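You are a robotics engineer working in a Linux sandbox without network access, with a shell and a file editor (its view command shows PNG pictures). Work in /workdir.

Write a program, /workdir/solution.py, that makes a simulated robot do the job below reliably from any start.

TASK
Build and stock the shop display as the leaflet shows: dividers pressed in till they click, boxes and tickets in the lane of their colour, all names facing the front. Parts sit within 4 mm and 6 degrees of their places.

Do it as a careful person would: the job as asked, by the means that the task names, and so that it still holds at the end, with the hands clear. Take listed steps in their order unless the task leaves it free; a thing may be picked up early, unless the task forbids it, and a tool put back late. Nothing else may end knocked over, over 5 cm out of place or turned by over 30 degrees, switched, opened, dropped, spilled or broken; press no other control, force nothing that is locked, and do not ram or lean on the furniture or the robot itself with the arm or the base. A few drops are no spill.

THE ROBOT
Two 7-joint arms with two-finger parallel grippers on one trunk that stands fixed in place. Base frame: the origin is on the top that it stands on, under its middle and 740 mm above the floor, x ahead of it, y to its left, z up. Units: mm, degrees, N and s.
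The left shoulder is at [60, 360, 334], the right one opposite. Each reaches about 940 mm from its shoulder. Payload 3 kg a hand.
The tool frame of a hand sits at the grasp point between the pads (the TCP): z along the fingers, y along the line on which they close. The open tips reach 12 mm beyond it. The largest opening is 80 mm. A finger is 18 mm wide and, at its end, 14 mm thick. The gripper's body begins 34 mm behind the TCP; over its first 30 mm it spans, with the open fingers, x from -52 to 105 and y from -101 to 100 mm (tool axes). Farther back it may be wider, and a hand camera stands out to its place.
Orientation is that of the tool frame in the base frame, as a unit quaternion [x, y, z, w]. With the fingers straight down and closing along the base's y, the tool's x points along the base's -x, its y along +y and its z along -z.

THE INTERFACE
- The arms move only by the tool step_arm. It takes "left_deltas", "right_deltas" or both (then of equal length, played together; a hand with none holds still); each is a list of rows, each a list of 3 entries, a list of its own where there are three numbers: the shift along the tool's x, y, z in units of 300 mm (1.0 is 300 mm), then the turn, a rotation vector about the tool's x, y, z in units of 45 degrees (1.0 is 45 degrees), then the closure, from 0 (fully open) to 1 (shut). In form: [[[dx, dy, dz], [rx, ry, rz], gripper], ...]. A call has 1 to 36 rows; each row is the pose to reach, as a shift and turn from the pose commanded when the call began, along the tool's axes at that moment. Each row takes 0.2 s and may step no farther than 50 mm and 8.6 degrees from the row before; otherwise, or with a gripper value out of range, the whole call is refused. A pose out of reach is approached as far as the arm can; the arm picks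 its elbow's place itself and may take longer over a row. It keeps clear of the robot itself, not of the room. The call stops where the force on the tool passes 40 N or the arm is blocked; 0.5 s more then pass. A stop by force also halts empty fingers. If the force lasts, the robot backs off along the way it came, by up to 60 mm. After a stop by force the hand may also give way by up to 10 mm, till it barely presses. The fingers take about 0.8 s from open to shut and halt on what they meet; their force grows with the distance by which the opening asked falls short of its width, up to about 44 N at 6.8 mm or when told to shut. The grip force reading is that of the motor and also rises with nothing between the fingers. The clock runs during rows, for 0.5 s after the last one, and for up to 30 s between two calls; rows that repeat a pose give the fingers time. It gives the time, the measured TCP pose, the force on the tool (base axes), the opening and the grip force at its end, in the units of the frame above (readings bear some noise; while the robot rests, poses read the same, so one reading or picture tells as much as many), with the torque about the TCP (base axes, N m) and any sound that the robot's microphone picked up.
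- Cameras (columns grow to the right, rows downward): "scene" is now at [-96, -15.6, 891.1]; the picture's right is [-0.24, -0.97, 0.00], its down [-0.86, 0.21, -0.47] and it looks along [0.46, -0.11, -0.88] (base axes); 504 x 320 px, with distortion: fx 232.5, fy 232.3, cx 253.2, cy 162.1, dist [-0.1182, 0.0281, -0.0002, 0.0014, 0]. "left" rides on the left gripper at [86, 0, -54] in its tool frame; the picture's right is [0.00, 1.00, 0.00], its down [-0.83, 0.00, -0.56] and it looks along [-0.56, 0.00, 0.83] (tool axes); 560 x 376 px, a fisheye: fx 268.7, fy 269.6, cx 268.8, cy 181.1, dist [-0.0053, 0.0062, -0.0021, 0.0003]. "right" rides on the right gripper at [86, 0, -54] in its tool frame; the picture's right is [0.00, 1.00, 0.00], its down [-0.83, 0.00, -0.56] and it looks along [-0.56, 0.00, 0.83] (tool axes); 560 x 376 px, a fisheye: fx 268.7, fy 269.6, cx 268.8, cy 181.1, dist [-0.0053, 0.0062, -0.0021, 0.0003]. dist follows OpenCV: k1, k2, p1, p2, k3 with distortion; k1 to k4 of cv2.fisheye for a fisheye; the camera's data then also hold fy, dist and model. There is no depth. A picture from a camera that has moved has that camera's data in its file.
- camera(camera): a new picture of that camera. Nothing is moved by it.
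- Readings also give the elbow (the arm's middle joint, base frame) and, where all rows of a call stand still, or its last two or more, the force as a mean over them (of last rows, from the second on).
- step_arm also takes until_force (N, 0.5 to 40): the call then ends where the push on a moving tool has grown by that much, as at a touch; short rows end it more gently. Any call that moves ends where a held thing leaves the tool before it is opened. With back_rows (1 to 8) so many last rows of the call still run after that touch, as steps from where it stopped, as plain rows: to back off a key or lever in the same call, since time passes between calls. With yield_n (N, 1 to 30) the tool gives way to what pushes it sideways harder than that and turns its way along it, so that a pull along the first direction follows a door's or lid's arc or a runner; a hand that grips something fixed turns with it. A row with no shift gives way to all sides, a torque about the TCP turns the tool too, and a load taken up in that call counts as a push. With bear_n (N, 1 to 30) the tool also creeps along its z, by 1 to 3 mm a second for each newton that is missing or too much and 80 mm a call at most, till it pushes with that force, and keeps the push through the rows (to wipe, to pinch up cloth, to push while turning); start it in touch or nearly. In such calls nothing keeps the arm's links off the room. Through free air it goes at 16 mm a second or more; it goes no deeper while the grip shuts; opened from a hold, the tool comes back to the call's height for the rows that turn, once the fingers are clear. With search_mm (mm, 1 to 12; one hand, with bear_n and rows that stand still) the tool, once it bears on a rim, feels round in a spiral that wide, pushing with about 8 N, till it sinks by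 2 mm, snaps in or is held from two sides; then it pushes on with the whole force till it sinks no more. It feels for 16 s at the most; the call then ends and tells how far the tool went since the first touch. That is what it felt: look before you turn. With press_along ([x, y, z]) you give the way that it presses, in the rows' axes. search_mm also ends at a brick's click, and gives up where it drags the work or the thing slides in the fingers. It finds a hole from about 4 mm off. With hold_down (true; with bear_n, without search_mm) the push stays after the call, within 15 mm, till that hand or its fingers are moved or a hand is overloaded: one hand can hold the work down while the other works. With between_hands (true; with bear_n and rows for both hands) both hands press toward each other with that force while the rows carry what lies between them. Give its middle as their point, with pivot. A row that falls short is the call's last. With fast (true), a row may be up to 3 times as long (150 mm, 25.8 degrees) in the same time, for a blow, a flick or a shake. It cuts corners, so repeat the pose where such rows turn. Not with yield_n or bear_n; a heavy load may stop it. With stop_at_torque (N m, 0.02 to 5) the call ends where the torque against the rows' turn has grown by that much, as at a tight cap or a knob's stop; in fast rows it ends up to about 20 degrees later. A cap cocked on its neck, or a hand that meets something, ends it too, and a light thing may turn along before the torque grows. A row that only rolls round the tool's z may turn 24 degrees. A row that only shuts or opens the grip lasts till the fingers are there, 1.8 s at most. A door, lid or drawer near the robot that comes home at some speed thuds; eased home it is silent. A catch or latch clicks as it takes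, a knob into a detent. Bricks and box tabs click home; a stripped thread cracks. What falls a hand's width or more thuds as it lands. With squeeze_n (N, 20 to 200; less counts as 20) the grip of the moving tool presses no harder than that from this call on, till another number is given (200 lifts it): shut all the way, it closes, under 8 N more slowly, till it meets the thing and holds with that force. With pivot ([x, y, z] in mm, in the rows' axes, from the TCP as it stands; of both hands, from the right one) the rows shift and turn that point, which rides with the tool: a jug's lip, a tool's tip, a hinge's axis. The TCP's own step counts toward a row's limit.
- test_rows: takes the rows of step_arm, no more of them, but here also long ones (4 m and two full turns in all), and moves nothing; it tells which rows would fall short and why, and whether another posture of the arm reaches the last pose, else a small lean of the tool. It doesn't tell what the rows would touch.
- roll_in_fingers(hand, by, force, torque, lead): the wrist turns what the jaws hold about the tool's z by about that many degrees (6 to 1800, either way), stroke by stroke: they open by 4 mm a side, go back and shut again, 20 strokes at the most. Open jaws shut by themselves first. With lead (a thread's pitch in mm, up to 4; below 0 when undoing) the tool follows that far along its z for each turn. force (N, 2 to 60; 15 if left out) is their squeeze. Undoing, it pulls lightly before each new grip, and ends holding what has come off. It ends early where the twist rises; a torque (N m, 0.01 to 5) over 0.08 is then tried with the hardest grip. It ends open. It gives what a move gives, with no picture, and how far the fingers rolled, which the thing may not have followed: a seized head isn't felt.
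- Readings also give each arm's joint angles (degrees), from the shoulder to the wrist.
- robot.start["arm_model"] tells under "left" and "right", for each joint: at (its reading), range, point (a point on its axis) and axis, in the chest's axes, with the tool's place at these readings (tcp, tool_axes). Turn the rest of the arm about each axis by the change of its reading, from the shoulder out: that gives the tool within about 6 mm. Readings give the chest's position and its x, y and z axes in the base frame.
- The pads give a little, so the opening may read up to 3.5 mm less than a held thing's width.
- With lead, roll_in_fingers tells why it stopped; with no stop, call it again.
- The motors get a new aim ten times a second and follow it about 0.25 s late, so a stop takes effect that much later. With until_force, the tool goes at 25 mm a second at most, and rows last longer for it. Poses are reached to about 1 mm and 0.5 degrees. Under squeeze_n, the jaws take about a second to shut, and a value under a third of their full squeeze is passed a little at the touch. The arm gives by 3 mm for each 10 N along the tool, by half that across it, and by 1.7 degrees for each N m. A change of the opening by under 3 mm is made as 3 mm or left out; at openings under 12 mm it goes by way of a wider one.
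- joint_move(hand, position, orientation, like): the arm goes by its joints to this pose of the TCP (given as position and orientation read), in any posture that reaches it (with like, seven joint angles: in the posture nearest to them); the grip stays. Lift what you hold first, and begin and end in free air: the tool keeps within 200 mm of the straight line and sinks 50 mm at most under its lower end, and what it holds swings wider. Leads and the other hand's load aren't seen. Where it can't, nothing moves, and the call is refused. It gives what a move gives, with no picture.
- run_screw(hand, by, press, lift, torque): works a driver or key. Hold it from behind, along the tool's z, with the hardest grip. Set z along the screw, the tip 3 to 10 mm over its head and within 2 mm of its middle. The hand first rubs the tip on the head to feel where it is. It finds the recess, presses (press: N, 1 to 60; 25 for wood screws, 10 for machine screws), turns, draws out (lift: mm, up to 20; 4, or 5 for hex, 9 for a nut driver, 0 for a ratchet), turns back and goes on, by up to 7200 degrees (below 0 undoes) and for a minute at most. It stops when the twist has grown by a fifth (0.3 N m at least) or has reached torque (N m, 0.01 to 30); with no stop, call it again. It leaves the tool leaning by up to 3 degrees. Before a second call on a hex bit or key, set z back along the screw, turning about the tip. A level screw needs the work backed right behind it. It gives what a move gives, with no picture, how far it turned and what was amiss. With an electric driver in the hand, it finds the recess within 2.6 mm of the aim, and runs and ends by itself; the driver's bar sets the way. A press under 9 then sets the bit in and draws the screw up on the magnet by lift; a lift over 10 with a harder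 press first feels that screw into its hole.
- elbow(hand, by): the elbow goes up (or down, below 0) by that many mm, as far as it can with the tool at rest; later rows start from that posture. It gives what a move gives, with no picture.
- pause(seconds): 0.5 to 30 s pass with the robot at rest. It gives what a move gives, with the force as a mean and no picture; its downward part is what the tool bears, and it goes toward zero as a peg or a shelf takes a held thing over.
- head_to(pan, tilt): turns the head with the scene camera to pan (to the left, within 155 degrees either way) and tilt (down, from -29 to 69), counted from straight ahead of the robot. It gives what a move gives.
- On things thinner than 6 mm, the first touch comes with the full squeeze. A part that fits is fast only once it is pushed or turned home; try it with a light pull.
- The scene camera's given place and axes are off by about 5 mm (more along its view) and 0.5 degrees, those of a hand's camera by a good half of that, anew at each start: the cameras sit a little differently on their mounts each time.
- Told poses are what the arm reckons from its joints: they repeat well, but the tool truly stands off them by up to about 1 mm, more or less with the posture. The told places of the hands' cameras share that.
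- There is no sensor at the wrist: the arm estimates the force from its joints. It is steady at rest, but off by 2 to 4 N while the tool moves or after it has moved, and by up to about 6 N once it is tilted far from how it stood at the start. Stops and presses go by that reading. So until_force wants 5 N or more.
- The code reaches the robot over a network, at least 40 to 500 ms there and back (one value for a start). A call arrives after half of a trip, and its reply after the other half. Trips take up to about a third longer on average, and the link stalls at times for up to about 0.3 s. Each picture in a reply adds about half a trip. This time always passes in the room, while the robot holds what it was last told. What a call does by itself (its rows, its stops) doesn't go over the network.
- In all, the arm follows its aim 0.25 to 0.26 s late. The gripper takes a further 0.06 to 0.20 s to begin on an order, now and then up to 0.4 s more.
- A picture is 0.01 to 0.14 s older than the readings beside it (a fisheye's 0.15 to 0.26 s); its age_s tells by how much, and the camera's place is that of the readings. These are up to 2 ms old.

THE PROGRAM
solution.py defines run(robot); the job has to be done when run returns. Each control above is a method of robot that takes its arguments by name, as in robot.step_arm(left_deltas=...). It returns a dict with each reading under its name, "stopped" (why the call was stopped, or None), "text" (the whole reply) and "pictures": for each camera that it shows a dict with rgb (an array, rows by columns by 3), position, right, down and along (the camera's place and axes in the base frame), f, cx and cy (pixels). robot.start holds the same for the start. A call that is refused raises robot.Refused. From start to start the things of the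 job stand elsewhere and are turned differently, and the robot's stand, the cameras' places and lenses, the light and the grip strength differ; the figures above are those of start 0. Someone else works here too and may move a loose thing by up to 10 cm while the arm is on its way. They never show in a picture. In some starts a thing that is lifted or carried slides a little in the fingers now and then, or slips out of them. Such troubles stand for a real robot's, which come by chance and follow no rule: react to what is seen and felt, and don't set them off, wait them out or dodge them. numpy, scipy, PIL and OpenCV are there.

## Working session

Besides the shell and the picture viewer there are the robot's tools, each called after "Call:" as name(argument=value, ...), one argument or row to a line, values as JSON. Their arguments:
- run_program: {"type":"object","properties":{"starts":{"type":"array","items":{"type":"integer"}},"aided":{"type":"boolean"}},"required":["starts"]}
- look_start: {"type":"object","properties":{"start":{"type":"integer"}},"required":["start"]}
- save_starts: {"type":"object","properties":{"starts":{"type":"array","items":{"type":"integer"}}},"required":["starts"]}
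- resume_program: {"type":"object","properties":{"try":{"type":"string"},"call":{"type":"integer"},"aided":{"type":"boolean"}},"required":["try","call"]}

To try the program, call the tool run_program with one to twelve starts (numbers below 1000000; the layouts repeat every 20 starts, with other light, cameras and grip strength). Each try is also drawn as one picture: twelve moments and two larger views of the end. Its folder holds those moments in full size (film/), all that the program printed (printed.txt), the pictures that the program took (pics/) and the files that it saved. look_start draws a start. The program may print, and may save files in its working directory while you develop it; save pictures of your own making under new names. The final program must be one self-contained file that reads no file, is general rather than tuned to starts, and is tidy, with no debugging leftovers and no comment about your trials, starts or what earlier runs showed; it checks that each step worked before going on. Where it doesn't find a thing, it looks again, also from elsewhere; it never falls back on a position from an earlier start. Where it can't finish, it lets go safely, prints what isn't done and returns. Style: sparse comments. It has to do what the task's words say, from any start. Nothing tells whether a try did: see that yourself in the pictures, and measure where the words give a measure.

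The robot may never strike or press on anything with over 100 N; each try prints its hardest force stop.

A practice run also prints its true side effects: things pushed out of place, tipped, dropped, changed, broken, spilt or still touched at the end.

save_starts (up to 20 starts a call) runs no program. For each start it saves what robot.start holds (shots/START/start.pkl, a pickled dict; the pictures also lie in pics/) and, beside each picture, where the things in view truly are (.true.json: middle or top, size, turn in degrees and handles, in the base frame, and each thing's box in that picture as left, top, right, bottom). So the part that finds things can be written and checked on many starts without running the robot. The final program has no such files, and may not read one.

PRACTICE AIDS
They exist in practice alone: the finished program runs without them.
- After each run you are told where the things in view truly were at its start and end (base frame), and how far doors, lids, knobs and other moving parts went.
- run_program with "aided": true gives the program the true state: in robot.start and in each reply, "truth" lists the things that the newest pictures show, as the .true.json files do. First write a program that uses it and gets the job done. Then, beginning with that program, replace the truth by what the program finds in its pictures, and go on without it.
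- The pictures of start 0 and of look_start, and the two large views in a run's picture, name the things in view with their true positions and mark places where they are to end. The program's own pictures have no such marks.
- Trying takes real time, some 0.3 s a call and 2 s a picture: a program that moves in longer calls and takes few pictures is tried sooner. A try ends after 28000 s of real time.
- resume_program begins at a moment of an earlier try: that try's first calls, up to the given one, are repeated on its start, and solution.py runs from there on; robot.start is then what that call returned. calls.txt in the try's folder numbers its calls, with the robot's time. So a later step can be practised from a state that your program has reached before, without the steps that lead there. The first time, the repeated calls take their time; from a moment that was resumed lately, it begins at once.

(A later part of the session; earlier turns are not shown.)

```bash
cd /workdir; cat src/b_vision.py
```

```text
class Thing:
    def __init__(self, kind, T, colour=None, shape=None):
        self.kind, self.shape, self.pose = kind, shape or SHAPES[kind], T
        self.colour = colour or kind
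        self.quality = self.seen = self.evidence = self.inside = self.plain = 0.0
        self.placed = self.handled = self.studied = False

    def at(self, T):
        return Thing(self.kind, T, self.colour, self.shape)

    @property
    def middle(self):
        return carry(self.pose, self.shape.middle)

    @property
    def upright(self):
        return self.pose[2, 2] > 0.985

    @property
    def flat(self):
        return np.abs(self.pose[2, :3]).max() > 0.9995

    @property
    def heights(self):
        z = carry(self.pose, self.shape.at)[:, 2]
        return z.min(), z.max()

    def distance(self, points):
        return self.shape.distance(carry(inv(self.pose), points))

    def sits_at(self, T, within):
        return (np.linalg.norm(self.middle - self.at(T).middle) < within
                and np.linalg.norm(rotvec(self.pose @ inv(T))) < 5)

    def __str__(self):
        return self.kind if self.colour == self.kind else f'{self.colour} {self.kind}'


# ---------------------------------------------------------------- pictures

def ramp(x, lo, hi):
    return np.clip((x - lo) / (hi - lo), 0, 1)


def sample(image, uv):
    flat = np.ascontiguousarray(uv, np.float32).reshape(-1, 2)
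    padded = np.resize(flat, (len(flat) // 1024 + 1, 1024, 2))
    out = cv2.remap(image, padded, None, cv2.INTER_LINEAR)
    return out.reshape(-1, *image.shape[2:])[:len(flat)].reshape(uv.shape[:-1] + image.shape[2:])


# The lanes' colours against grey: red over green and blue over green.
TINTS = {'teal': (-1, 0), 'orange': (0.6, -0.8), 'purple': (0.5, 0.85)}


class View:
    def __init__(self, picture, arm=None):
        self.arm, self.rgb = arm, picture['rgb']
        axes = np.array([picture['right'], picture['down'], picture['along']]).T
        self.told = pose(picture['position'], Rotation.from_matrix(axes).as_matrix())
        self.focal = np.array([picture['f'], picture['fy']])
        self.centre = np.array([picture['cx'], picture['cy']])
        self.dist, self.fisheye = picture['dist'], picture['model'] == 'fisheye'
        soft = cv2.GaussianBlur(self.rgb.astype(np.float32), (0, 0), 0.7)
        self.tone = np.log(soft + 40)
        r, g, b = np.log(soft + 4).transpose(2, 0, 1)
        self.hue = np.dstack([r - g, b - g, (r + g + b) / 3])
        self.open = np.pad(np.ones(np.subtract(r.shape, 10), np.float32), 5)
        self.maps = {}
        if arm:
            rows, columns = np.indices(r.shape)
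            palm = [block(-19, 20, y, y + 20, -64, -33) for y in range(-100, 100, 20)]
            self.open *= np.hypot(columns - self.centre[0], rows - self.centre[1]) < 280
            self.open *= 1 - self.cover(palm + fingers(arm.opening, 1.0), arm.tool, 2)

    def camera(self):
        return self.told @ self.arm.mount_error if self.arm else self.told

    def lens(self, p):
        k = self.dist
        r = np.hypot(p[..., 0], p[..., 1]) + 1e-9
        if self.fisheye:
            t = np.minimum(np.arctan2(r, p[..., 2]), 1.6)
            bent = t * np.polyval([k[3], k[2], k[1], k[0], 1], t * t)
        else:
            t = r / np.maximum(p[..., 2], 1)
            bent = t * np.polyval([k[4], k[1], k[0], 1], t * t)
        return p[..., :2] * (bent / r)[..., None] * self.focal + self.centre

    def project(self, points):
        return self.lens(carry(inv(self.camera()), points))

    def cover(self, prisms, T, grow):
        mask = np.zeros(self.open.shape, np.uint8)
        t = np.linspace(0, 1, 9)[:, None, None]
        for p in prisms:
            a, b = p.corners[np.array(p.edges)[:, :2].T]
            uv = self.project(carry(T, (a + t * (b - a)).reshape(-1, 3)))
            cv2.fillConvexPoly(mask, cv2.convexHull(np.round(uv).astype(np.int32)), 1)
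        return cv2.dilate(mask, np.ones((2 * grow + 1,) * 2, np.uint8))

    def shows(self, points, others):
        seen = sample(self.open, self.project(points)) > 0.99
        for thing in others:
            back = inv(thing.pose)
            seen &= ~thing.shape.hides(carry(back, self.camera()[:3, 3]), carry(back, points))
        return seen

    def wood(self):
        if self.arm and self.arm.wood is not None:
            return self.arm.wood
        return np.median(self.hue[self.open > 0, :2], 0) + (0.18, -0.3)

    def likeness(self, colour):
        """How much each pixel looks like that colour, judged against the board's wood."""
        if colour not in self.maps:
            u, v = (self.hue[..., :2] - self.wood()).transpose(2, 0, 1)
            light = self.hue[..., 2]
            if colour == 'wood':
                like = ramp(-np.hypot(u, v), -0.16, -0.1)
            elif colour == 'header':
                like = ramp(u, 0.3, 0.6) * ramp(v, 0.1, 0.25)
            elif colour == 'teal':
                like = ramp(-u, 0.42, 0.6)
            elif colour == 'orange':
                like = ramp(u - v, 0.25, 0.45) * ramp(-v, 0.05, 0.2)
            elif colour == 'purple':
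                like = ramp(v + 0.5 * u, 0.45, 0.62) * ramp(v - u, 0.25, 0.4)
            elif colour == 'panel':
                like = ramp(u + 0.4 * v, 0.02, 0.1) * ramp(v, 0.13, 0.22) * ramp(u - v, -0.5, -0.38)
            else:
                around = cv2.morphologyEx(light, cv2.MORPH_CLOSE, np.ones((35, 35), np.uint8))
                dull = ramp(-np.hypot(u + 0.15, v - 0.3), -0.5, -0.35)
                if colour == 'rail':
                    grey = ramp(-np.hypot(u + 0.2, v - 0.37), -0.16, -0.09) * ramp(u + v, 0.07, 0.13)
                    like = np.maximum(grey, ramp(around - light, 0.3, 0.7) * dull)
                else:
                    like = (ramp(v - 0.5 * u, 0.09, 0.18) * ramp(-np.abs(u + 0.45 * v), -0.13, -0.07)
                            * ramp(light - around, -0.9, -0.6) * dull)
            self.maps[colour] = like.astype(np.float32)
        return self.maps[colour]

    def ink(self, colour, uv, seen):
        """How far the print hides a part's own colour at these pixels."""
        if colour == 'panel':
            return sample(self.likeness('header'), uv)
        tint = sample(self.hue, uv)[:, :2] - self.wood() - (-0.2, 0.37)
        depth = tint @ unit(np.array(TINTS[colour]))
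        return 1 - ramp(depth / max(np.percentile(depth[seen], 85), 0.4), 0.25, 0.85)

    def votes(self, colour, others):
        """For or against a part of that colour at each pixel; neither where a known thing accounts for it."""
        like = np.maximum(self.likeness(colour), self.likeness('header') * (colour == 'panel'))
        like = cv2.morphologyEx(like, cv2.MORPH_CLOSE, np.ones((9, 9), np.uint8))
        if colour in LANES:
            like = np.maximum(like, binary_fill_holes(like > 0.5) & (like <= 0.5))
        pro, con = like * self.open, (1 - like) * self.open
        for thing in others:
            con *= 1 - self.cover(thing.shape.prisms, thing.pose, 1)
            if thing.kind == 'base':
                lanes = {c: self.cover(lane(y), thing.pose, 2) for c, y in LANES.items()}
                plate = self.cover(BASE.prisms, thing.pose, 2) > sum(lanes.values()) * (colour == 'divider')
                pro *= 1 - lanes.get(colour, plate | (self.cover([LABEL], thing.pose, 3) > 0))
            elif colour not in LANES or colour == thing.colour:
                pro *= 1 - self.cover(thing.shape.prisms, thing.pose, 2)
        return cv2.GaussianBlur(pro - con, (0, 0), 1.5)


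class Edges:
    """The edges of a thing that a view should show, and the picture's profile across them."""

    def __init__(self, view, thing, others, reach):
        shape, T = thing.shape, thing.pose
        eye = carry(inv(T), view.camera()[:3, 3])
        facing = ((eye - shape.at) * shape.faces).sum(-1) > 0
        clipped = thing.kind == 'ticket' and abs(T[2, 0]) < 0.3 and thing.heights[0] < BOARD + 5
        k = np.flatnonzero(facing.any(0) & (carry(T, shape.at)[:, 2] > (BOARD + 13 if clipped else -np.inf)))
        k = k[view.shows(carry(T, shape.at[k]), [thing] + others)]
        self.view, self.at = view, shape.at[k]
        self.outline = (shape.convex & ~facing.all(0))[k]
        self.uv = view.project(carry(T, self.at))
        along = view.project(carry(T, self.at + shape.along[k])) - self.uv
        self.length = np.linalg.norm(along, axis=1)
        along = unit(along)
        out = view.project(carry(T, self.at + 0.3 * shape.faces[:, k].sum(0))) - self.uv
        self.normal = along[:, ::-1] * (-1, 1)
        self.normal *= np.where((self.normal * out).sum(1) < 0, -1, 1)[:, None]
        self.steps = np.arange(-reach, reach + 0.1, 0.5)
        self.across = self.uv[:, None] + self.steps[:, None] * self.normal[:, None]
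        strip = sum(sample(view.tone, self.across + s * along[:, None]) for s in (-1.5, 0, 1.5)) / 3
        self.strength = np.linalg.norm(np.gradient(strip, 0.5, axis=1), axis=2) * sample(view.open, self.across)

    def response(self, colour):
        response = self.strength / (self.strength + 0.08)
        if colour != 'base':
            like = self.view.likeness(colour)
            step = 1.5 * self.normal[:, None]
            leaving = sample(like, self.across - step) - sample(like, self.across + step)
            response = response + 0.7 * self.outline[:, None] * leaving
        return response

    def nearest(self, within):
        """The offset of the strongest edge nearby, and its weight."""
        s = self.strength
        peak = (s[:, 1:-1] >= s[:, 2:]) & (s[:, 1:-1] > s[:, :-2])
        score = peak * s[:, 1:-1] * np.exp(-0.5 * (self.steps[1:-1] / (0.6 * within)) ** 2)
        j, i = score.argmax(1) + 1, np.arange(len(s))
        a, b, c = s[i, j - 1], s[i, j], s[i, j + 1]
        offset = self.steps[j] + np.clip(0.25 * (a - c) / (a - 2 * b + c - 1e-9), -0.5, 0.5)
        return offset, peak.any(1) * ramp(b, 0.02, 0.12) * np.minimum(self.length, 1)

    def rates(self, T, moves, camera=False):
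        """Pixels that each edge shifts by, for each small move of the thing or the camera."""
        back = inv(self.view.camera())
        return np.array([((self.view.lens(carry(inv(M) @ back @ T if camera else back @ T @ M, self.at))
                           - self.uv) * self.normal).sum(1) for M in moves]).T


def best_offset(rates, response):
    rng = np.random.default_rng(0)
    best, rows = np.zeros((1, rates.shape[1])), np.arange(len(rates))
    for scale, blur in ((1.0, 4.0), (0.4, 2.5), (0.15, 1.2), (0.06, 0.7)):
        x = np.r_[best, best[rng.integers(len(best), size=1000)] + scale * rng.normal(size=(1000, best.shape[1]))]
        column = np.clip(np.round(2 * x @ rates.T).astype(int) + response.shape[1] // 2, 0, response.shape[1] - 1)
        score = gaussian_filter1d(response, blur, axis=1)[rows, column].mean(1) - 0.003 * (x ** 2).sum(1)
        best = x[np.argsort(-score)[:12]]
    return best[0]


def fit(thing, views, others, freedom, searches=1, calibrate=None):
    """Moves a copy of the thing onto the edges in the views. Each row of freedom is a likely twist."""
    freedom = np.diag(freedom) if np.ndim(freedom) == 1 else freedom
    thing = thing.at(thing.pose)
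    moves = [twist(0.1 * row) for row in freedom]
    mounting = np.diag([3, 3, 3, 0.4, 0.4, 0.4])
    drift = np.zeros(len(moves) + (6 if calibrate else 0))
    for within in [None] * searches + [2.5, 1.8, 1.3, 1.3]:
        edges = [Edges(view, thing, others, 3 if within else 28) for view in views]
        edges = [e for e in edges if len(e.at)]
        if sum(len(e.at) for e in edges) < 12:
            return thing
        rates = 10 * np.concatenate([e.rates(thing.pose, moves) for e in edges])
        if calibrate:
            rates = np.c_[rates, 10 * np.concatenate(
                [e.rates(thing.pose, [twist(0.1 * row) for row in mounting], True) for e in edges])]
        if within:
            offset, weight = np.concatenate([e.nearest(within) for e in edges], axis=1)
            x = np.zeros(len(drift))
            for _ in range(6):
                w = weight / (1 + ((offset - rates @ x) / (0.5 * within)) ** 2) ** 2
                x = np.linalg.solve(rates.T @ (rates * w[:, None]) + np.eye(len(x)), rates.T @ (w * offset) - drift)
        else:
            every = len(rates) // 700 + 1
            x = best_offset(rates[::every], np.concatenate([e.response(thing.colour) for e in edges])[::every])
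        drift += x
        thing.pose = thing.pose @ twist(x[:len(moves)] @ freedom)
        if calibrate:
            calibrate.mount_error = calibrate.mount_error @ twist(x[len(moves):] @ mounting)
    length = np.concatenate([np.minimum(e.length, 1) for e in edges])
    outline = length * np.concatenate([e.outline for e in edges])
    miss = offset - rates @ x
    # Each view may be off by a pixel or so as a whole.
    for e, k in zip(edges, np.split(np.arange(len(miss)), np.cumsum([len(e.at) for e in edges]))):
        pull = e.normal.T * weight[k] / (1 + miss[k] ** 2 / 2)
        miss[k] -= e.normal @ np.linalg.solve(pull @ e.normal + 2 * np.eye(2), pull @ miss[k]) * (len(edges) > 1)
    hit = (np.abs(miss) < 1.0) * ramp(weight / (length + 1e-9), 0, 0.3)
    thing.seen = outline.sum()
    thing.quality = hit @ outline / (thing.seen + 5)
    thing.evidence = (hit - 0.4) @ length
    if thing.kind != 'base':
        inside = np.concatenate([sample(e.view.likeness(thing.colour), e.uv - 2 * e.normal) for e in edges])
        thing.inside = inside @ outline / (thing.seen + 1e-9)
        thing.quality *= ramp(thing.inside, 0, 0.45)
    return thing


def standing(kind, colour, views, others, lo, hi, count):
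    """Upright poses on the board where the views agree on the thing's colour, and not around it."""
    shape, cell = SHAPES[kind], 2.0
    levels = shape.hi[2] * np.array([0.3, 0.6, 0.9])
    xs, ys = (np.arange(lo[k], hi[k], cell) for k in (0, 1))
    points = grid(xs, ys, BOARD + levels)
    votes, counts = 0, 0
    for view in views:
        free = view.open.copy()
        for thing in others:
            free *= 1 - view.cover(thing.shape.prisms, thing.pose, 1)
        both = sample(np.dstack([free * (2 * view.likeness(colour) - 1), free]), view.project(points))
        votes, counts = votes + both[:, 0], counts + both[:, 1]
    votes = (votes / (counts + 0.7)).reshape(len(xs), len(ys), -1).astype(np.float32)
    rest = pose(-shape.middle * (1, 1, 0))
    half = int(np.linalg.norm((shape.hi - shape.lo)[:2]) / 2 / cell) + 6
    span = cell * np.arange(-half, half + 1)
    gap = shape.distance(carry(inv(rest), grid(span, span, levels))).reshape(len(span), len(span), -1)
    inner, rim = ramp(-gap, -1, 0.5), (gap > 4) & (gap < 10)
    kernel = (inner / inner.sum() - 0.6 * rim / rim.sum()).astype(np.float32)
    yaws = np.arange(0, 360 if kind == 'divider' else 180, 180 // (half + 4))
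    scores = []
    for yaw in yaws:
        turned = cv2.warpAffine(kernel, cv2.getRotationMatrix2D((half, half), int(yaw), 1), kernel.shape[:2])
        turned = turned.reshape(kernel.shape)
        scores.append(sum(cv2.filter2D(votes[..., k], -1, turned[..., k], borderType=cv2.BORDER_REPLICATE)
                          for k in range(len(levels))))
    best, turn = np.max(scores, 0), yaws[np.argmax(scores, 0)]
    found = []
    while len(found) < count and best.max() > 0.28:
        i, j = np.unravel_index(best.argmax(), best.shape)
        found.append(Thing(kind, pose((xs[i], ys[j], BOARD), rot(Z * turn[i, j])) @ rest, colour))
        cv2.circle(best, (int(j), int(i)), 10, -1, -1)
    return found


def skin(shape, step):
    """Points on the faces of a shape's bounds, with normals as long as the area that each stands for."""
    size = shape.hi - shape.lo
    points, normals = [], []
    for (k, axis), sign in product(enumerate((X, Y, Z)), (-1, 1)):
        cells = np.where(axis, 1, np.ceil(size / step))
        at = shape.lo + (grid(*map(np.arange, cells)) + 0.5) * size / cells
        at = at[shape.distance(at) < 3] + sign * axis * size / 2
        points += list(at - shape.middle)
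        normals += [sign * axis * size.prod() / size[k] / cells.prod()] * len(at)
    return np.array(points), np.array(normals)


def tumbled(kind, colour, views, others, furniture, lo, hi, count):
    """Poses, any way up, in which the thing's outline covers most of its colour and little else."""
    shape, rng = SHAPES[kind], np.random.default_rng(0)
    at, normals = skin(shape, np.sqrt((shape.hi - shape.lo) @ np.roll(shape.hi - shape.lo, 1) / 45))
    maps = [view.votes(colour, others) for view in views]

    def score(turns, middles):
        R = turns.as_matrix().transpose(0, 2, 1)
        points = at @ R + middles[:, None]
        over = (np.abs(carry(inv(others[0].pose), points)[..., :2]) < SHAPES['board'].hi[:2]).all(-1)
        rise = np.maximum((BOARD * over - points[..., 2]).max(1), 0)
        middles[:, 2] += rise
        points[..., 2] += rise[:, None]
        return sum((np.maximum((unit(view.camera()[:3, 3] - points) * (normals @ R)).sum(-1), 0)
                    * sample(votes, view.project(points))).sum(1) for view, votes in zip(views, maps))

    seeds = grid(np.arange(lo[0], hi[0], 5), np.arange(lo[1], hi[1], 5), np.arange(3, 100, 7))
    agreed = np.mean([sample(cv2.blur(votes, (9, 9)), view.project(seeds)) for view, votes in zip(views, maps)], 0)
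    remote = seeds[:, 2] + np.linalg.norm(seeds[:, :2] - (lo + hi)[:2] / 2, axis=1)
    seeds, agreed = seeds[agreed > 0.2], (agreed / (1 + remote / 400))[agreed > 0.2]
    agreed[np.any([thing.distance(seeds) < 0 for thing in others + furniture], 0)] = 0
    found = []
    while len(found) < count and agreed.max(initial=0) > 0.12:
        seed = seeds[agreed.argmax()]
        turns = Rotation.from_quat(rng.normal(size=(3000, 4)))
        turns = Rotation.concatenate([turns[:1500], Rotation.from_rotvec(rng.uniform(0, 7, (1500, 1)) * Z)
                                      * Rotation.create_group('O')[rng.integers(24, size=1500)]])
        middles = seed + rng.normal(size=(3000, 3)) * (0.35 * shape.radius, 0.35 * shape.radius, 5)
        for keep, scale in ((80, 1), (50, 0.8), (30, 0.6), (20, 0.4), (10, 0.25), (5, 0.15)):
            best = np.resize(np.argsort(-score(turns, middles))[:keep], 1000)
            noise = scale * rng.normal(size=(2, 1000, 3)) * (np.arange(1000) >= keep)[:, None]
            turns = Rotation.from_rotvec(8 / shape.radius * noise[0]) * turns[best]
            middles = middles[best] + 5 * noise[1]
        k = score(turns, middles).argmax()
        found.append(Thing(kind, pose(middles[k], turns[k].as_matrix()) @ pose(-shape.middle), colour))
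        agreed[(found[-1].distance(seeds) < 10) | (np.linalg.norm(seeds - seed, axis=1) < 25)] = 0
    return found


STANDING = {'box': [4, 4, 0.7, 0.5, 0.5, 8], 'ticket': [3, 3, 0.5, 0.3, 0.5, 6], 'divider': [4, 3, 0.7, 2, 0.3, 3],
            'rail': [3, 5, 0.7, 0.3, 1, 2], 'panel': [4, 5, 0.7, 0.3, 3, 2]}
# What is printed on the parts: how much of each patch is inked, and where it lies.
PRINT = {'box': [(1.0, block(-14, -12, -19.5, 19.5, 23.8, 50.2)), (0.35, block(-14, -12, -18, 18, 57, 63.5)),
                 (0.9, block(12, 14, -18.5, 18.5, 4.5, 27)), (0.15, block(12, 14, -19, 19, 33, 66)),
                 (0.35, block(-2.2, 2.2, -19, 19, 71, 73))]
         + [(0.8, block(-14, -12, y - 2.5, y + 2.5, 11.4, 16.4)) for y in (-13.8, -4.6, 4.6, 13.8)],
         'ticket': [(1.0, block(-2, -1, -16, 16, 21, 34.5)), (0.3, block(-2, -1, -14, 14, 13.5, 19))],
         'panel': [(1.0, block(-3, -1, -91, 91, 112, 152))]}


def twists_about(point, axes, sizes):
    """Shifts along and turns about three axes through a point."""
    rows = np.diag(np.asarray(sizes, float)).reshape(6, 2, 3) @ axes.T
    rows[:, 0] -= np.cross(np.radians(rows[:, 1]), point)
    return rows.reshape(6, 6)


def looseness(thing):
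    """The twists by which a thing at rest may be off its supposed pose."""
    if thing.upright:
        return np.diag(STANDING[thing.kind])
    sizes = [4, 4, 0.7, 0.5, 0.5, 5] if thing.flat else [4, 4, 3, 4, 4, 5]
    return twists_about(thing.shape.middle, thing.pose[:3, :3].T, sizes)


def flips(thing):
    return [thing.pose @ twist(np.r_[0, 0, 0, v], thing.shape.middle) for v in (0 * Z, 180 * X, 180 * Z, 180 * Y)]


def laid_flat(thing, broad=False):
    """The thing as it would rest on its lowest face, or on a broad one, on the board or the table."""
    axes = thing.pose[:3, :3].T[[np.argmin(thing.shape.hi - thing.shape.lo)] if broad else ...]
    up = max(np.r_[axes, -axes], key=lambda axis: axis[2])
    thing = thing.at(twist(np.r_[0, 0, 0, unit(np.cross(up, Z)) * angle(up, Z)], thing.middle) @ thing.pose)
    low = thing.heights[0]
    return thing.at(shifted(thing.pose, Z * (BOARD * (low > BOARD / 2) - low)))


def read_print(thing, views, others):
    """Turns a symmetric thing the way its print shows; also tells how plain that is, from 0 to 1."""
    shape, step = thing.shape, thing.shape.radius / 40
    at, normals = skin(shape, step)
    inner = ((np.abs(at) < shape.hi - shape.middle - 2) | (normals != 0)).all(1)
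    at, normals = carry(thing.pose, at[inner] + shape.middle), unit(normals[inner]) @ thing.pose[:3, :3].T
    weight, ink = 1e-9, 0
    for view in views:
        sight = view.camera()[:3, 3] - at
        w = (ramp((unit(sight) * normals).sum(1), 0.15, 0.6) * ramp(step / np.linalg.norm(sight, axis=1), 0.001, 0.006)
             * view.shows(at, others) * (at[:, 2] > BOARD + 13 * thing.upright))
        if w.any():
            weight, ink = weight + w, ink + w * view.ink(thing.colour, view.project(at), w > 0)
    poses = flips(thing)
    if thing.kind == 'ticket':
        poses += flips(thing.at(thing.pose @ twist(np.r_[0, 0, 0, 90 * X], shape.middle)))
    prints = np.array([sum(level * (Shape([patch]).distance(carry(inv(T), at)) < 0) for level, patch in PRINT[thing.kind])
                       for T in poses])
    misfit = (np.minimum(weight, 1) * (prints - ink / weight) ** 2).sum(1) - 25 * np.array([T[2, 2] for T in poses])
    best = misfit.argmin()
    difference = (np.minimum(weight, 1) * (prints - prints[best]) ** 2).sum(1)
    rivals = [k for k, T in enumerate(poses) if k != best and (T[2, 2] > 0.9 or poses[best][2, 2] < 0.9)]
    thing.pose = poses[best]
    return ((misfit - misfit[best]) / (difference + 60))[rivals].min()


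def settle(guess, views, others):
    """Fits a thing from a rough pose, whichever way round; plain tells how sure that is."""
    kind, handled = guess.kind, guess.handled
    if guess.upright and abs(guess.pose[2, 3] - BOARD) < 7:
        guess = laid_flat(guess)
    ways = [guess.pose] if kind in PRINT else flips(guess)[::2 if guess.upright else 1]
    fits = [fit(Thing(kind, T, guess.colour), views, others, looseness(guess), 2) for T in ways]
    if kind == 'rail' and guess.upright:
        framed = (fit(Thing(kind, T, shape=FRAMED_RAIL), views, others, looseness(guess), 2) for T in ways)
        fits = [b if b.evidence > a.evidence and abs(skew(b.pose, others[0].pose)) < 2 else a
                for a, b in zip(fits, framed)]
    best, *rest = sorted(fits, key=lambda t: -t.evidence)
    if kind == 'ticket' and guess.upright and handled:
        leaning = max((fit(best.at(best.pose @ twist(np.r_[0, 0, 0, lean * Y], 25 * Z)), views, others, looseness(best))
                       for lean in (8, -8)), key=lambda t: t.evidence)
        best = leaning if leaning.evidence > 1.15 * best.evidence else best
    flat = laid_flat(best)
    on_edge = kind == 'ticket' and np.abs(best.pose[2, 1:3]).max() > 0.96
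    if (not guess.upright and np.linalg.norm(flat.middle - best.middle) < 5
            and (on_edge or np.abs(best.pose[2, :3]).max() > 0.99)):
        flat = fit(flat, views, others, looseness(flat) / 2)
        best = flat if on_edge or flat.evidence > 0.85 * best.evidence else best
    if rest:
        best.plain = (best.evidence - rest[0].evidence) / max(best.evidence, 60) * (best.evidence > 0)
    return best


def sift(found, others, furniture, count):
    """The best fits that are clear of each other and of known things, and no pictures on the leaflet."""
    kept = []
    for thing in sorted(found, key=lambda t: -t.quality - 0.12 * t.upright):
        core = carry(thing.pose, (thing.shape.at + thing.shape.middle) / 2)
        if (thing.quality > (0.4 if thing.kind == 'ticket' and thing.upright else 0.5)
                and all((other.distance(core) < 0).mean() < 0.05 for other in others + kept)
                and all(np.median(other.distance(core)) > 9 for other in furniture)):
            kept.append(thing)
    return kept[:count]


def detect(kind, colour, views, others, furniture, lo, hi, count):
    found = [settle(guess, views, others) for guess in standing(kind, colour, views, others, lo, hi, count + 3)]
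    sure = [thing for thing in sift(found, others, furniture, count) if thing.quality > 0.75]
    if len(sure) < count:
        found += [settle(guess, views, others + sure)
                  for guess in tumbled(kind, colour, views, others + sure, furniture, lo, hi, count - len(sure) + 3)]
    return sift(found, others, furniture, count)


def spot_base(view):
    """The base's rough pose, from its three coloured lanes."""
    places = grid(np.arange(150, 600, 4), np.arange(-350, 350, 4), [BOARD])
    best = (0.6, None)
    for yaw in range(-45, 46, 5):
        R = rot(Z * yaw)
        shares = []
        for colour, lane in LANES.items():
            tops = np.array([(x, lane + y, 21 if x < -6 else 44) for x in (-35, -20, 5, 20, 35) for y in (-18, 0, 18)])
            shares.append(sample(view.likeness(colour), view.project(places[:, None] + tops @ R.T)).mean(1))
        score = np.mean(shares, 0) * (np.min(shares, 0) > 0.4) - abs(yaw) / 1000
        if score.max() > best[0]:
            best = score.max(), pose(places[score > score.max() - 0.03].mean(0), R)
    return best[1]
```

```bash
cd /workdir; cat src/c_arm.py; sed -n 1,200p src/d_plan.py
```

```text
# ---------------------------------------------------------------- arms

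UPPER_ARM, FOREARM, FLANGE = 327, 393, 207


class Arm:
    def __init__(self, robot, name):
        self.robot, self.name = robot, name
        self.side = 1 if name == 'left' else -1
        self.shoulder = np.array([60.0, 360 * self.side, 334])
        self.home = self.aloft(135 if name == 'left' else 0)
        self.limit = -215 if name == 'left' else -360
        self.mount_error, self.wood, self.base = np.eye(4), None, None
        self.load, self.hold, self.width, self.origin = None, None, 0, None
        self.heard = ''
        self.read(robot.start)
        self.aim = self.tool
        self.asked = min(self.opening, 80.0)

    def read(self, reply):
        name = self.name
        self.tool = pose(reply[name + '_position'], Rotation.from_quat(reply[name + '_orientation']).as_matrix())
        self.force = np.array(reply[name + '_contact_force'])
        self.opening, self.sag = reply[name + '_grip_width'], abs(reply[name + '_joint angles'][2])
        self.heard += ' '.join(line for line in reply['text'].split('\n') if line.startswith('heard'))

    def bearing(self, T):
        x, y, _ = backed(T, FLANGE)[:3, 3] - self.shoulder
        return np.degrees(np.arctan2(y, x))

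    def split(self, T):
        """The tool's lean, its turn, and the turn's distance from the middle of the wrist's range."""
        axis = cross(-Z, T[:3, 2])
        lean = unit(axis) * np.degrees(np.arctan2(np.linalg.norm(axis), -T[2, 2]))
        middle = self.bearing(T) - 45 * self.side
        off = (heading(rot(-lean) @ T[:3, :3]) - middle + 180) % 360 - 180
        return lean, middle + off, off

    def stretch(self, T):
        flange = backed(T, FLANGE)[:3, 3] - self.shoulder
        out = unit(flange * (1, 1, 0))
        return np.linalg.norm(flange - 88 * unit(out - (out @ T[:3, 2]) * T[:3, 2]))

    def roll(self, T):
        """How far the last joint is from the middle of its range, with the elbow straight up."""
        flange = backed(T, FLANGE)[:3, 3] - self.shoulder
        hinge = unit(cross(Z, flange))
        for _ in range(3):
            wrist = flange - 88 * cross(T[:3, 2], hinge)
            far = np.clip(np.linalg.norm(wrist), 100, 715)
            dip = 12 + np.degrees(np.arccos((far ** 2 + FOREARM ** 2 - UPPER_ARM ** 2) / (2 * far * FOREARM)))
            hinge = unit(cross(rot(dip * unit(cross(Z, wrist))) @ wrist, T[:3, 2]))
        rough = self.split(T)[2]
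        roll = np.degrees(np.arctan2(-hinge @ T[:3, 0], hinge @ T[:3, 1])) + 45 * self.side
        return max(abs(rough), abs(rough + (roll - rough + 180) % 360 - 180))

    def reaches(self, T):
        return (T[2, 2] < -0.25 and T[1, 3] * self.side > self.limit and 220 < self.stretch(T) < 705
                and self.roll(T) < 155)

    def strain(self, T):
        return max(0, self.roll(T) - 125) / 20 + self.stretch(T) / 400

    def outward(self, T):
        """The pose, moved away from the shoulder if the elbow cannot fold that far."""
        for _ in range(30):
            if self.stretch(T) > 220:
                break
            T = shifted(T, 6 * unit((T[:3, 3] - self.shoulder) * (1, 1, 0)))
        return T

    def aloft(self, bearing, off=0.0):
        """An upright pose at the shoulder's height, in that direction from it."""
        return pose(self.shoulder + rot(Z * bearing) @ (430, 0, -14), hand_turn(bearing - 45 * self.side + off))

    def above(self, T):
        """The pose aloft that is nearest to T and clear of the wall."""
        bearing = np.clip(self.bearing(T), -60 if self.side > 0 else -20, 60)
        return self.aloft(bearing, np.clip(self.split(T)[2], -140, 140))

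    def line(self, A, B, step=35.0, turn=7.5):
        (lean0, yaw0, _), (lean1, yaw1, _) = self.split(A), self.split(B)
        d = B[:3, 3] - A[:3, 3]
        n = int(np.ceil(max(1, np.linalg.norm(d) / step,
                            np.hypot(np.linalg.norm(lean1 - lean0), yaw1 - yaw0) / turn)))
        return [pose(A[:3, 3] + d * t, rot(lean0 + (lean1 - lean0) * t) @ hand_turn(yaw0 + (yaw1 - yaw0) * t))
                for t in np.arange(1, n + 1) / n]

    def through(self, goals, step=35.0, turn=7.5):
        return [T for A, B in pairwise([self.aim, *goals]) for T in self.line(A, B, step, turn)]

    def rows(self, path):
        back, rows, turn = inv(self.aim), [], np.zeros(3)
        for D in (back @ T for T in path):
            v = rotvec(D)
            turn = min(v, v - 360 * unit(v), key=lambda w: np.linalg.norm(w - turn))
            rows.append([list(D[:3, 3] / 300), list(turn / 45), float(1 - self.asked / 80)])
        return {self.name + '_deltas': rows}

    def manages(self, goals):
        """Asks the robot whether the arm gets through these poses."""
        path = self.through(goals, 200, 45)
        try:
            return 'short' not in self.robot.test_rows(**self.rows(path))['text']
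        except self.robot.Refused:
            return False

    def play(self, path, touching=False, **options):
        """Runs through the poses; True if the guard on the force ended the move."""
        while path:
            back = inv(self.aim)
            n = next((k for k, T in enumerate(path[:36]) if np.linalg.norm(rotvec(back @ T)) > 165), 36)
            part, path = path[:n], path[n:]
            reply = self.robot.step_arm(**self.rows(part), **options)
            self.read(reply)
            start, self.aim = self.aim, part[-1]
            miss = self.tool[:3, 3] - self.aim[:3, 3]
            lean = rotvec(self.tool @ inv(self.aim))
            if reply['stopped']:
                self.aim = self.tool
                if 'until_force' in options and 'the force on the tool' in reply['stopped']:
                    return True
                raise (Blocked if 'blocked' in reply['stopped'] else Trouble)(reply['stopped'].split(';')[0])
            if touching:
                if 'out of reach' in reply['text']:
                    self.aim = self.tool
                    break
                continue
            if np.linalg.norm(miss) > 5 or np.linalg.norm(lean) > 3:
                self.aim = self.tool
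                raise Blocked(f'the {self.name} arm fell short')
            # Rows count from the commanded pose, which is only known through the readings.
            gain = min(1.0, 0.4 + np.linalg.norm(self.aim[:3, 3] - start[:3, 3]) / 300)
            self.aim = pose(self.aim[:3, 3] + gain * miss, rot(0.3 * lean) @ self.aim[:3, :3])
        return False

    def move(self, *goals, step=35.0, **options):
        return self.play(self.through([T for goal in goals for T in (goal, goal)], step), **options)

    def swing(self, T):
        """Goes by the joints, into the posture with the elbow straight up."""
        if abs(self.bearing(T) - self.bearing(self.aim)) > 105:
            self.swing(self.aloft((self.bearing(T) + self.bearing(self.aim)) / 2))
        like = [-self.side * self.bearing(T), 0, 0, 140, 0, 45, self.side * self.split(T)[2] - 45]
        try:
            reply = self.robot.joint_move(hand=self.name, position=list(T[:3, 3]), like=like,
                                          orientation=list(Rotation.from_matrix(T[:3, :3]).as_quat()))
        except self.robot.Refused:
            raise Blocked(f'the {self.name} arm cannot swing round') from None
        self.read(reply)
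        self.aim = self.tool if reply['stopped'] else T
        if reply['stopped']:
            raise Blocked(reply['stopped'].split(';')[0])

    def grip(self, opening, **options):
        self.asked = opening
        self.play([self.aim] * 2, touching=True, **options)

    def holds(self):
        return self.opening > max(self.width - 4, 1.5)

    def look(self):
        return View(self.robot.camera(camera=self.name)['pictures'][self.name], self)


# ---------------------------------------------------------------- planning

class Grip:
    """A way to hold a part: the tool's pose in the part's frame, and the width between the pads.

    The part is let go `drop` above its seat; the fingers go `sink` deeper than planned, down to the table.
    """

    def __init__(self, point, closing, approach, width, cost, drop=0.0, sink=0.0):
        self.pose = pose(point, np.c_[np.cross(closing, approach), closing, approach])
        self.width, self.cost, self.drop, self.sink = width, cost, drop, sink


def grips(axis, width, points, tilts, cost=0.0, lead=0.0, back=0.0, up=Z):
    """Grips that close along an axis, best first. A lead toward the camera brings a long part's end into view."""
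    return [Grip(point + lead * np.cross(up, flip * axis) + back * rot(axis * tilt) @ up, flip * axis,
                 rot(axis * tilt) @ -up, width, cost + min(0.5 * i + 0.3 * j, 3))
            for i, point in enumerate(points) for j, tilt in enumerate(tilts) for flip in (1, -1)]


def pinches(axis, width, points, down, tilt=0.0):
    """Grips across the edges of a part that lies flat; the points lie in its lower face."""
    approach = rot(axis * tilt) @ down
    tip = 14 * approach - 9 * np.sign(tilt) * np.cross(axis, approach)
    return [Grip(point - tip, flip * axis, approach, round(width), ROUGH + 0.3 * i + abs(tilt) / 10, sink=2.3)
            for i, point in enumerate(np.array(points, float)) for flip in (1, -1)]


def body_room(shape, grip):
    body = Shape(hand(0).prisms[:len(BODY)])
    return body.distance(carry(inv(grip.pose), shape.at)).min()


@lru_cache(None)
def can_share(first, second, room=3.5):
    """Whether two hands have room on one part, as they come, shut and go."""
    return 55 < angle(first.pose[:3, 2], second.pose[:3, 2]) < 125 and all(
        hand(a.width + gap).distance(carry(inv(a.pose) @ backed(b.pose, back), hand(b.width + gap).at)).min() > room
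        for gap, back in ((16, 0), (0, 0), (16, 25), (16, 50)) for a, b in ((first, second), (second, first)))


# A grip that costs this much only serves to bring a part to where it can be taken better.
ROUGH = 6
TILTS = (0, 15, -15, 30, -30, 45, -45, 60, -60)
ROUND = (90, -90, 68, -68, 112, -112, 45, -45, 135, -135, 158, -158)
RAIL_POINTS = (54, -54, 68, -68, 42, -42, 14, -14, 0)
ASKEW = (15, 26, 36, 45)
CIRCLE = (0, 22, -22) + ROUND + (180,)
GRIPS = {
    'divider': (grips(Y, 4, [(24, 0, 53)], (30, 20, 40, 10, 50, 0, -15, -30))
                + grips(Y, 4, [(-27, 0, 30), (-27, 0, 10)], ROUND, ROUGH)
                + grips(Y, 4, [(28, 0, 52), (0, 0, 42), (-27, 0, 32), (27, 0, 11)], CIRCLE, ROUGH + 2, back=5)
                + [g for s, tilt in product((1, -1), (0, 18, -18, 34, -34))
                   for x, width in (((-27, 45), (-10, 51), (-46, 25), (46, 38.5)) if tilt else
                                    ((-27, 48), (-10, 54), (-52, 25), (52, 38.5)))
                   for g in pinches(Z, width, [(x, 2 * s, width / 2)], s * Y, tilt)]),
    'rail': (grips(X, 4, [(0, 0, 36.5)], TILTS[:5], lead=9) + grips(X, 4, [(0, 0, 33)], TILTS[:7], 2)
             + grips(X, 4, [(0, 54, 33), (0, -54, 33), (0, 75, 33), (0, -75, 33)], TILTS[:7], ROUGH)
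             + pinches(Z, 34, [(2, y, 17) for y in RAIL_POINTS], X)
             + pinches(rot(19.3 * Y) @ Z, 36, [(-7.6, y, 18.4) for y in RAIL_POINTS], rot(19.3 * Y) @ -X)),
    'panel': (grips(X, 4, [(0, 0, 145)], TILTS[:5], lead=10)
              + grips(X, 4, [(0, y, z) for z in (143, 22) for y in (0, 78, -78)], CIRCLE, ROUGH)),
    'box': (grips(X, 26, [(0, 0, 63)], TILTS) + grips(Y, 46, [(0, 0, 63)], TILTS, 1.5)
            + [g for axis, width in ((X, 26), (Y, 46))
               for g in grips(axis, width, [(0, 0, 22), (0, 0, 12), (0, 0, 34)], ROUND, ROUGH, back=5)]),
    'ticket': (grips(Y, 40, [(0, 0, 34)], TILTS + (52, -52), ROUGH)
               + grips(Y, 40, [(0, 0, 8)], ROUND, ROUGH + 2, back=7)
               + grips(Y, 40, [(0, 0, 31), (0, 0, 19)], ROUND[:8], ROUGH + 3, back=8)
               + grips(Z, 38, [(0, 12, 19), (0, -12, 19)], ROUND[:10], ROUGH + 4, back=8, up=Y)
               + grips(X, 3, [(0, 0, 19)], CIRCLE, ROUGH + 4, back=18)
               + [g for s in (1, -1) for g in pinches(Y, 40, [(1.5 * s, 0, 19), (1.5 * s, 0, 11)], s * X)
                  + pinches(Z, 38, [(1.5 * s, 0, 19)], s * X)])}
# In its pocket a ticket leaves room for the fingertips only at its top: it drops the last bit.
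GRIPS['ticket'] += [Grip((x, 0, 32) + 12 * rot(Y * tilt) @ Z, flip * Y, rot(Y * tilt) @ -Z, 40, cost - flip, 7.5)
                    for x, tilt, cost in ((-1.5, -14, 1.5), (-1.5, -20, 1.7), (-1.5, -30, 2), (-3.5, -8, 2.5))
                    for flip in (1, -1)]
GRIPS = {kind: [g for g in some if body_room(SHAPES[kind], g) > 0] for kind, some in GRIPS.items()}
HOVER = {'divider': 50, 'rail': 45, 'panel': 75, 'box': 62, 'ticket': 36}


@dataclass(eq=False)
class Move:
    """One hand's share of a carry: how it holds the thing, from where and to where.

    The hand may take a slanting plate with its pads `askew` by some degrees; they square it up as it rises.
    """
    arm: Arm
    thing: Thing
    grip: Grip
    opening: float
    cost: float
    start: np.ndarray = None
    target: np.ndarray = None
    final: bool = False
    handed: bool = False
    askew: float = 0.0

    def taking(self, T):
        return T @ self.grip.pose @ pose(R=rot(X * self.askew))


def straddles(move, opening):
    """Whether the open hand comes down round the thing without touching it."""
    tools = [inv(move.start) @ raised(move.taking(move.start), height) for height in (0, 8, 16, 24)]
    return all(min(move.thing.shape.distance(carry(T, hand(opening).at)).min(),
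                   hand(opening).distance(carry(inv(T), move.thing.shape.at)).min()) > 1.5 for T in tools)


class Bench:
    """What is known about the table."""

    def __init__(self, arms):
        self.base, self.things, self.holders, self.furniture, self.barred = None, [], [], [], []
        self.fixed = [Thing('pole', np.eye(4))] + [
            Thing('column', pose(arm.shoulder * (1, 1, 0), rot(X * 90))) for arm in arms]
        self.phantoms, self.touched = [], set()
        self.cells = grid(np.arange(-160, 161, 4.0), np.arange(-440, 441, 4.0), [0])
        self.bare = np.zeros(len(self.cells))

    def lay_out(self, T):
        self.base, self.furniture = Thing('base', T), [Thing('furniture', T), Thing('board', T)]

    def move_base(self, change):
        for thing in [self.base] + [t for t in self.things if t.placed]:
            thing.pose = change @ thing.pose

    def others(self, *things):
        return [t for t in [self.base] + self.things if t not in things]

    def loose(self, kind, colour):
        return [t for t in self.things if (t.kind, t.colour) == (kind, colour) and not t.placed]

    def missing(self, kind, colour):
        return KIT[kind, colour] - sum((t.kind, t.colour) == (kind, colour) for t in self.things)

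    def note_bare(self, view):
        uv = view.project(carry(self.base.pose, self.cells))
        self.bare = np.maximum(self.bare, sample(cv2.erode(view.likeness('wood') * view.open, None), uv))

    def note_holder(self, thing):
        """A thin part that is found standing square on the board stands in a holder."""
        kind, base = thing.kind + ' holder', self.base.pose
        if (kind in SHAPES and not thing.handled and thing.upright and thing.pose[2, 3] < BOARD + 4
                and abs(skew(thing.pose, base)) < 10):
            if thing.kind == 'ticket':
                thing.pose = twist(np.r_[0, 0, 0, -skew(thing.pose, base) * Z], thing.middle) @ thing.pose
            place = pose(at_height(thing.pose, BOARD)[:3, 3], base[:3, :3])
            known = [h for h in self.holders if np.linalg.norm(h.pose - place) < 30 or h.kind == kind == 'panel holder']
            if not known:
                self.holders.append(Thing(kind, place))
            elif thing.kind != 'panel':
                known[0].pose = place

    def room(self, shape, T, without=()):
        """The distance from a shape at T to everything else, up to 25 mm."""
        points, back = carry(T, shape.at), inv(T)
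        room = min(25, points[:, 2].min() + 1)
        for thing in self.fixed + self.furniture + self.barred + self.holders + self.others(*without):
            if thing.shape.distance(carry(inv(thing.pose) @ T, shape.middle)) > shape.radius + 25:
                continue
            for body, at in ((thing.shape, carry(inv(thing.pose), points)),
                             (shape, carry(back @ thing.pose, thing.shape.at))):
                near = at[((at > body.lo - 25) & (at < body.hi + 25)).all(1)]
                if len(near):
                    room = min(room, body.distance(near).min())
        return room

    def hand_room(self, thing, tool, opening):
        """The room for a hand that comes down on the thing."""
        room = 25
        for height in (0, 20, 50, 90):
            room = min(room, self.room(hand(opening), raised(tool, height), [thing]))
            if room < 0:
                break
        return room

    def paths(self, arm, start, goal, opening, load=None, hold=None):
        """Ways up, across at the lowest safe height, and down. Where it is tight, the hand turns in the open."""
        def room(T):
            free = self.room(hand(round(opening / 4) * 4 + 4), T, [load])
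            return min(free, self.room(load.shape, T @ inv(hold), [load])) if load else free

        def clear(poses, margin, ease):
            return all(room(T) > (min(margin, ends) if np.linalg.norm(places - T[:2, 3], axis=1).min() < ease else margin)
                       for A, B in pairwise(poses) for T in arm.line(A, B, 25))

        low, high = sorted((start[2, 3], goal[2, 3]))
        ends, places = min(room(start), room(goal)) - 1.5, np.array([start[:2, 3], goal[:2, 3]])
        over, under = np.arange(high, max(high, 340) + 1, 15), np.arange(low, high - 20, 20)
        detours = [[pose((self.base.middle[0] + 40, y, 0), T[:3, :3]) for T, y in zip((start, goal), ys)]
                   for ys in ((), [places[:, 1].mean()] * 2, places[:, 1])]
        # A load may slide down in the fingers, so it first gets more room below.
        tiers = [(12, 0, 18)] * bool(load) + [(12, 0, 0), (4, 0, 0), (4, 80, 0)]
        for (margin, ease, sag), via, heights in product(tiers, detours, (over, under)):
            for height in heights:
                corners = [at_height(T, height) for T in (start, *via, goal)]
                across = [arm.outward(T) for T in corners[:1] + [
                    T for A, B in pairwise(corners) for T in arm.line(A, B, 70, 30)]]
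```

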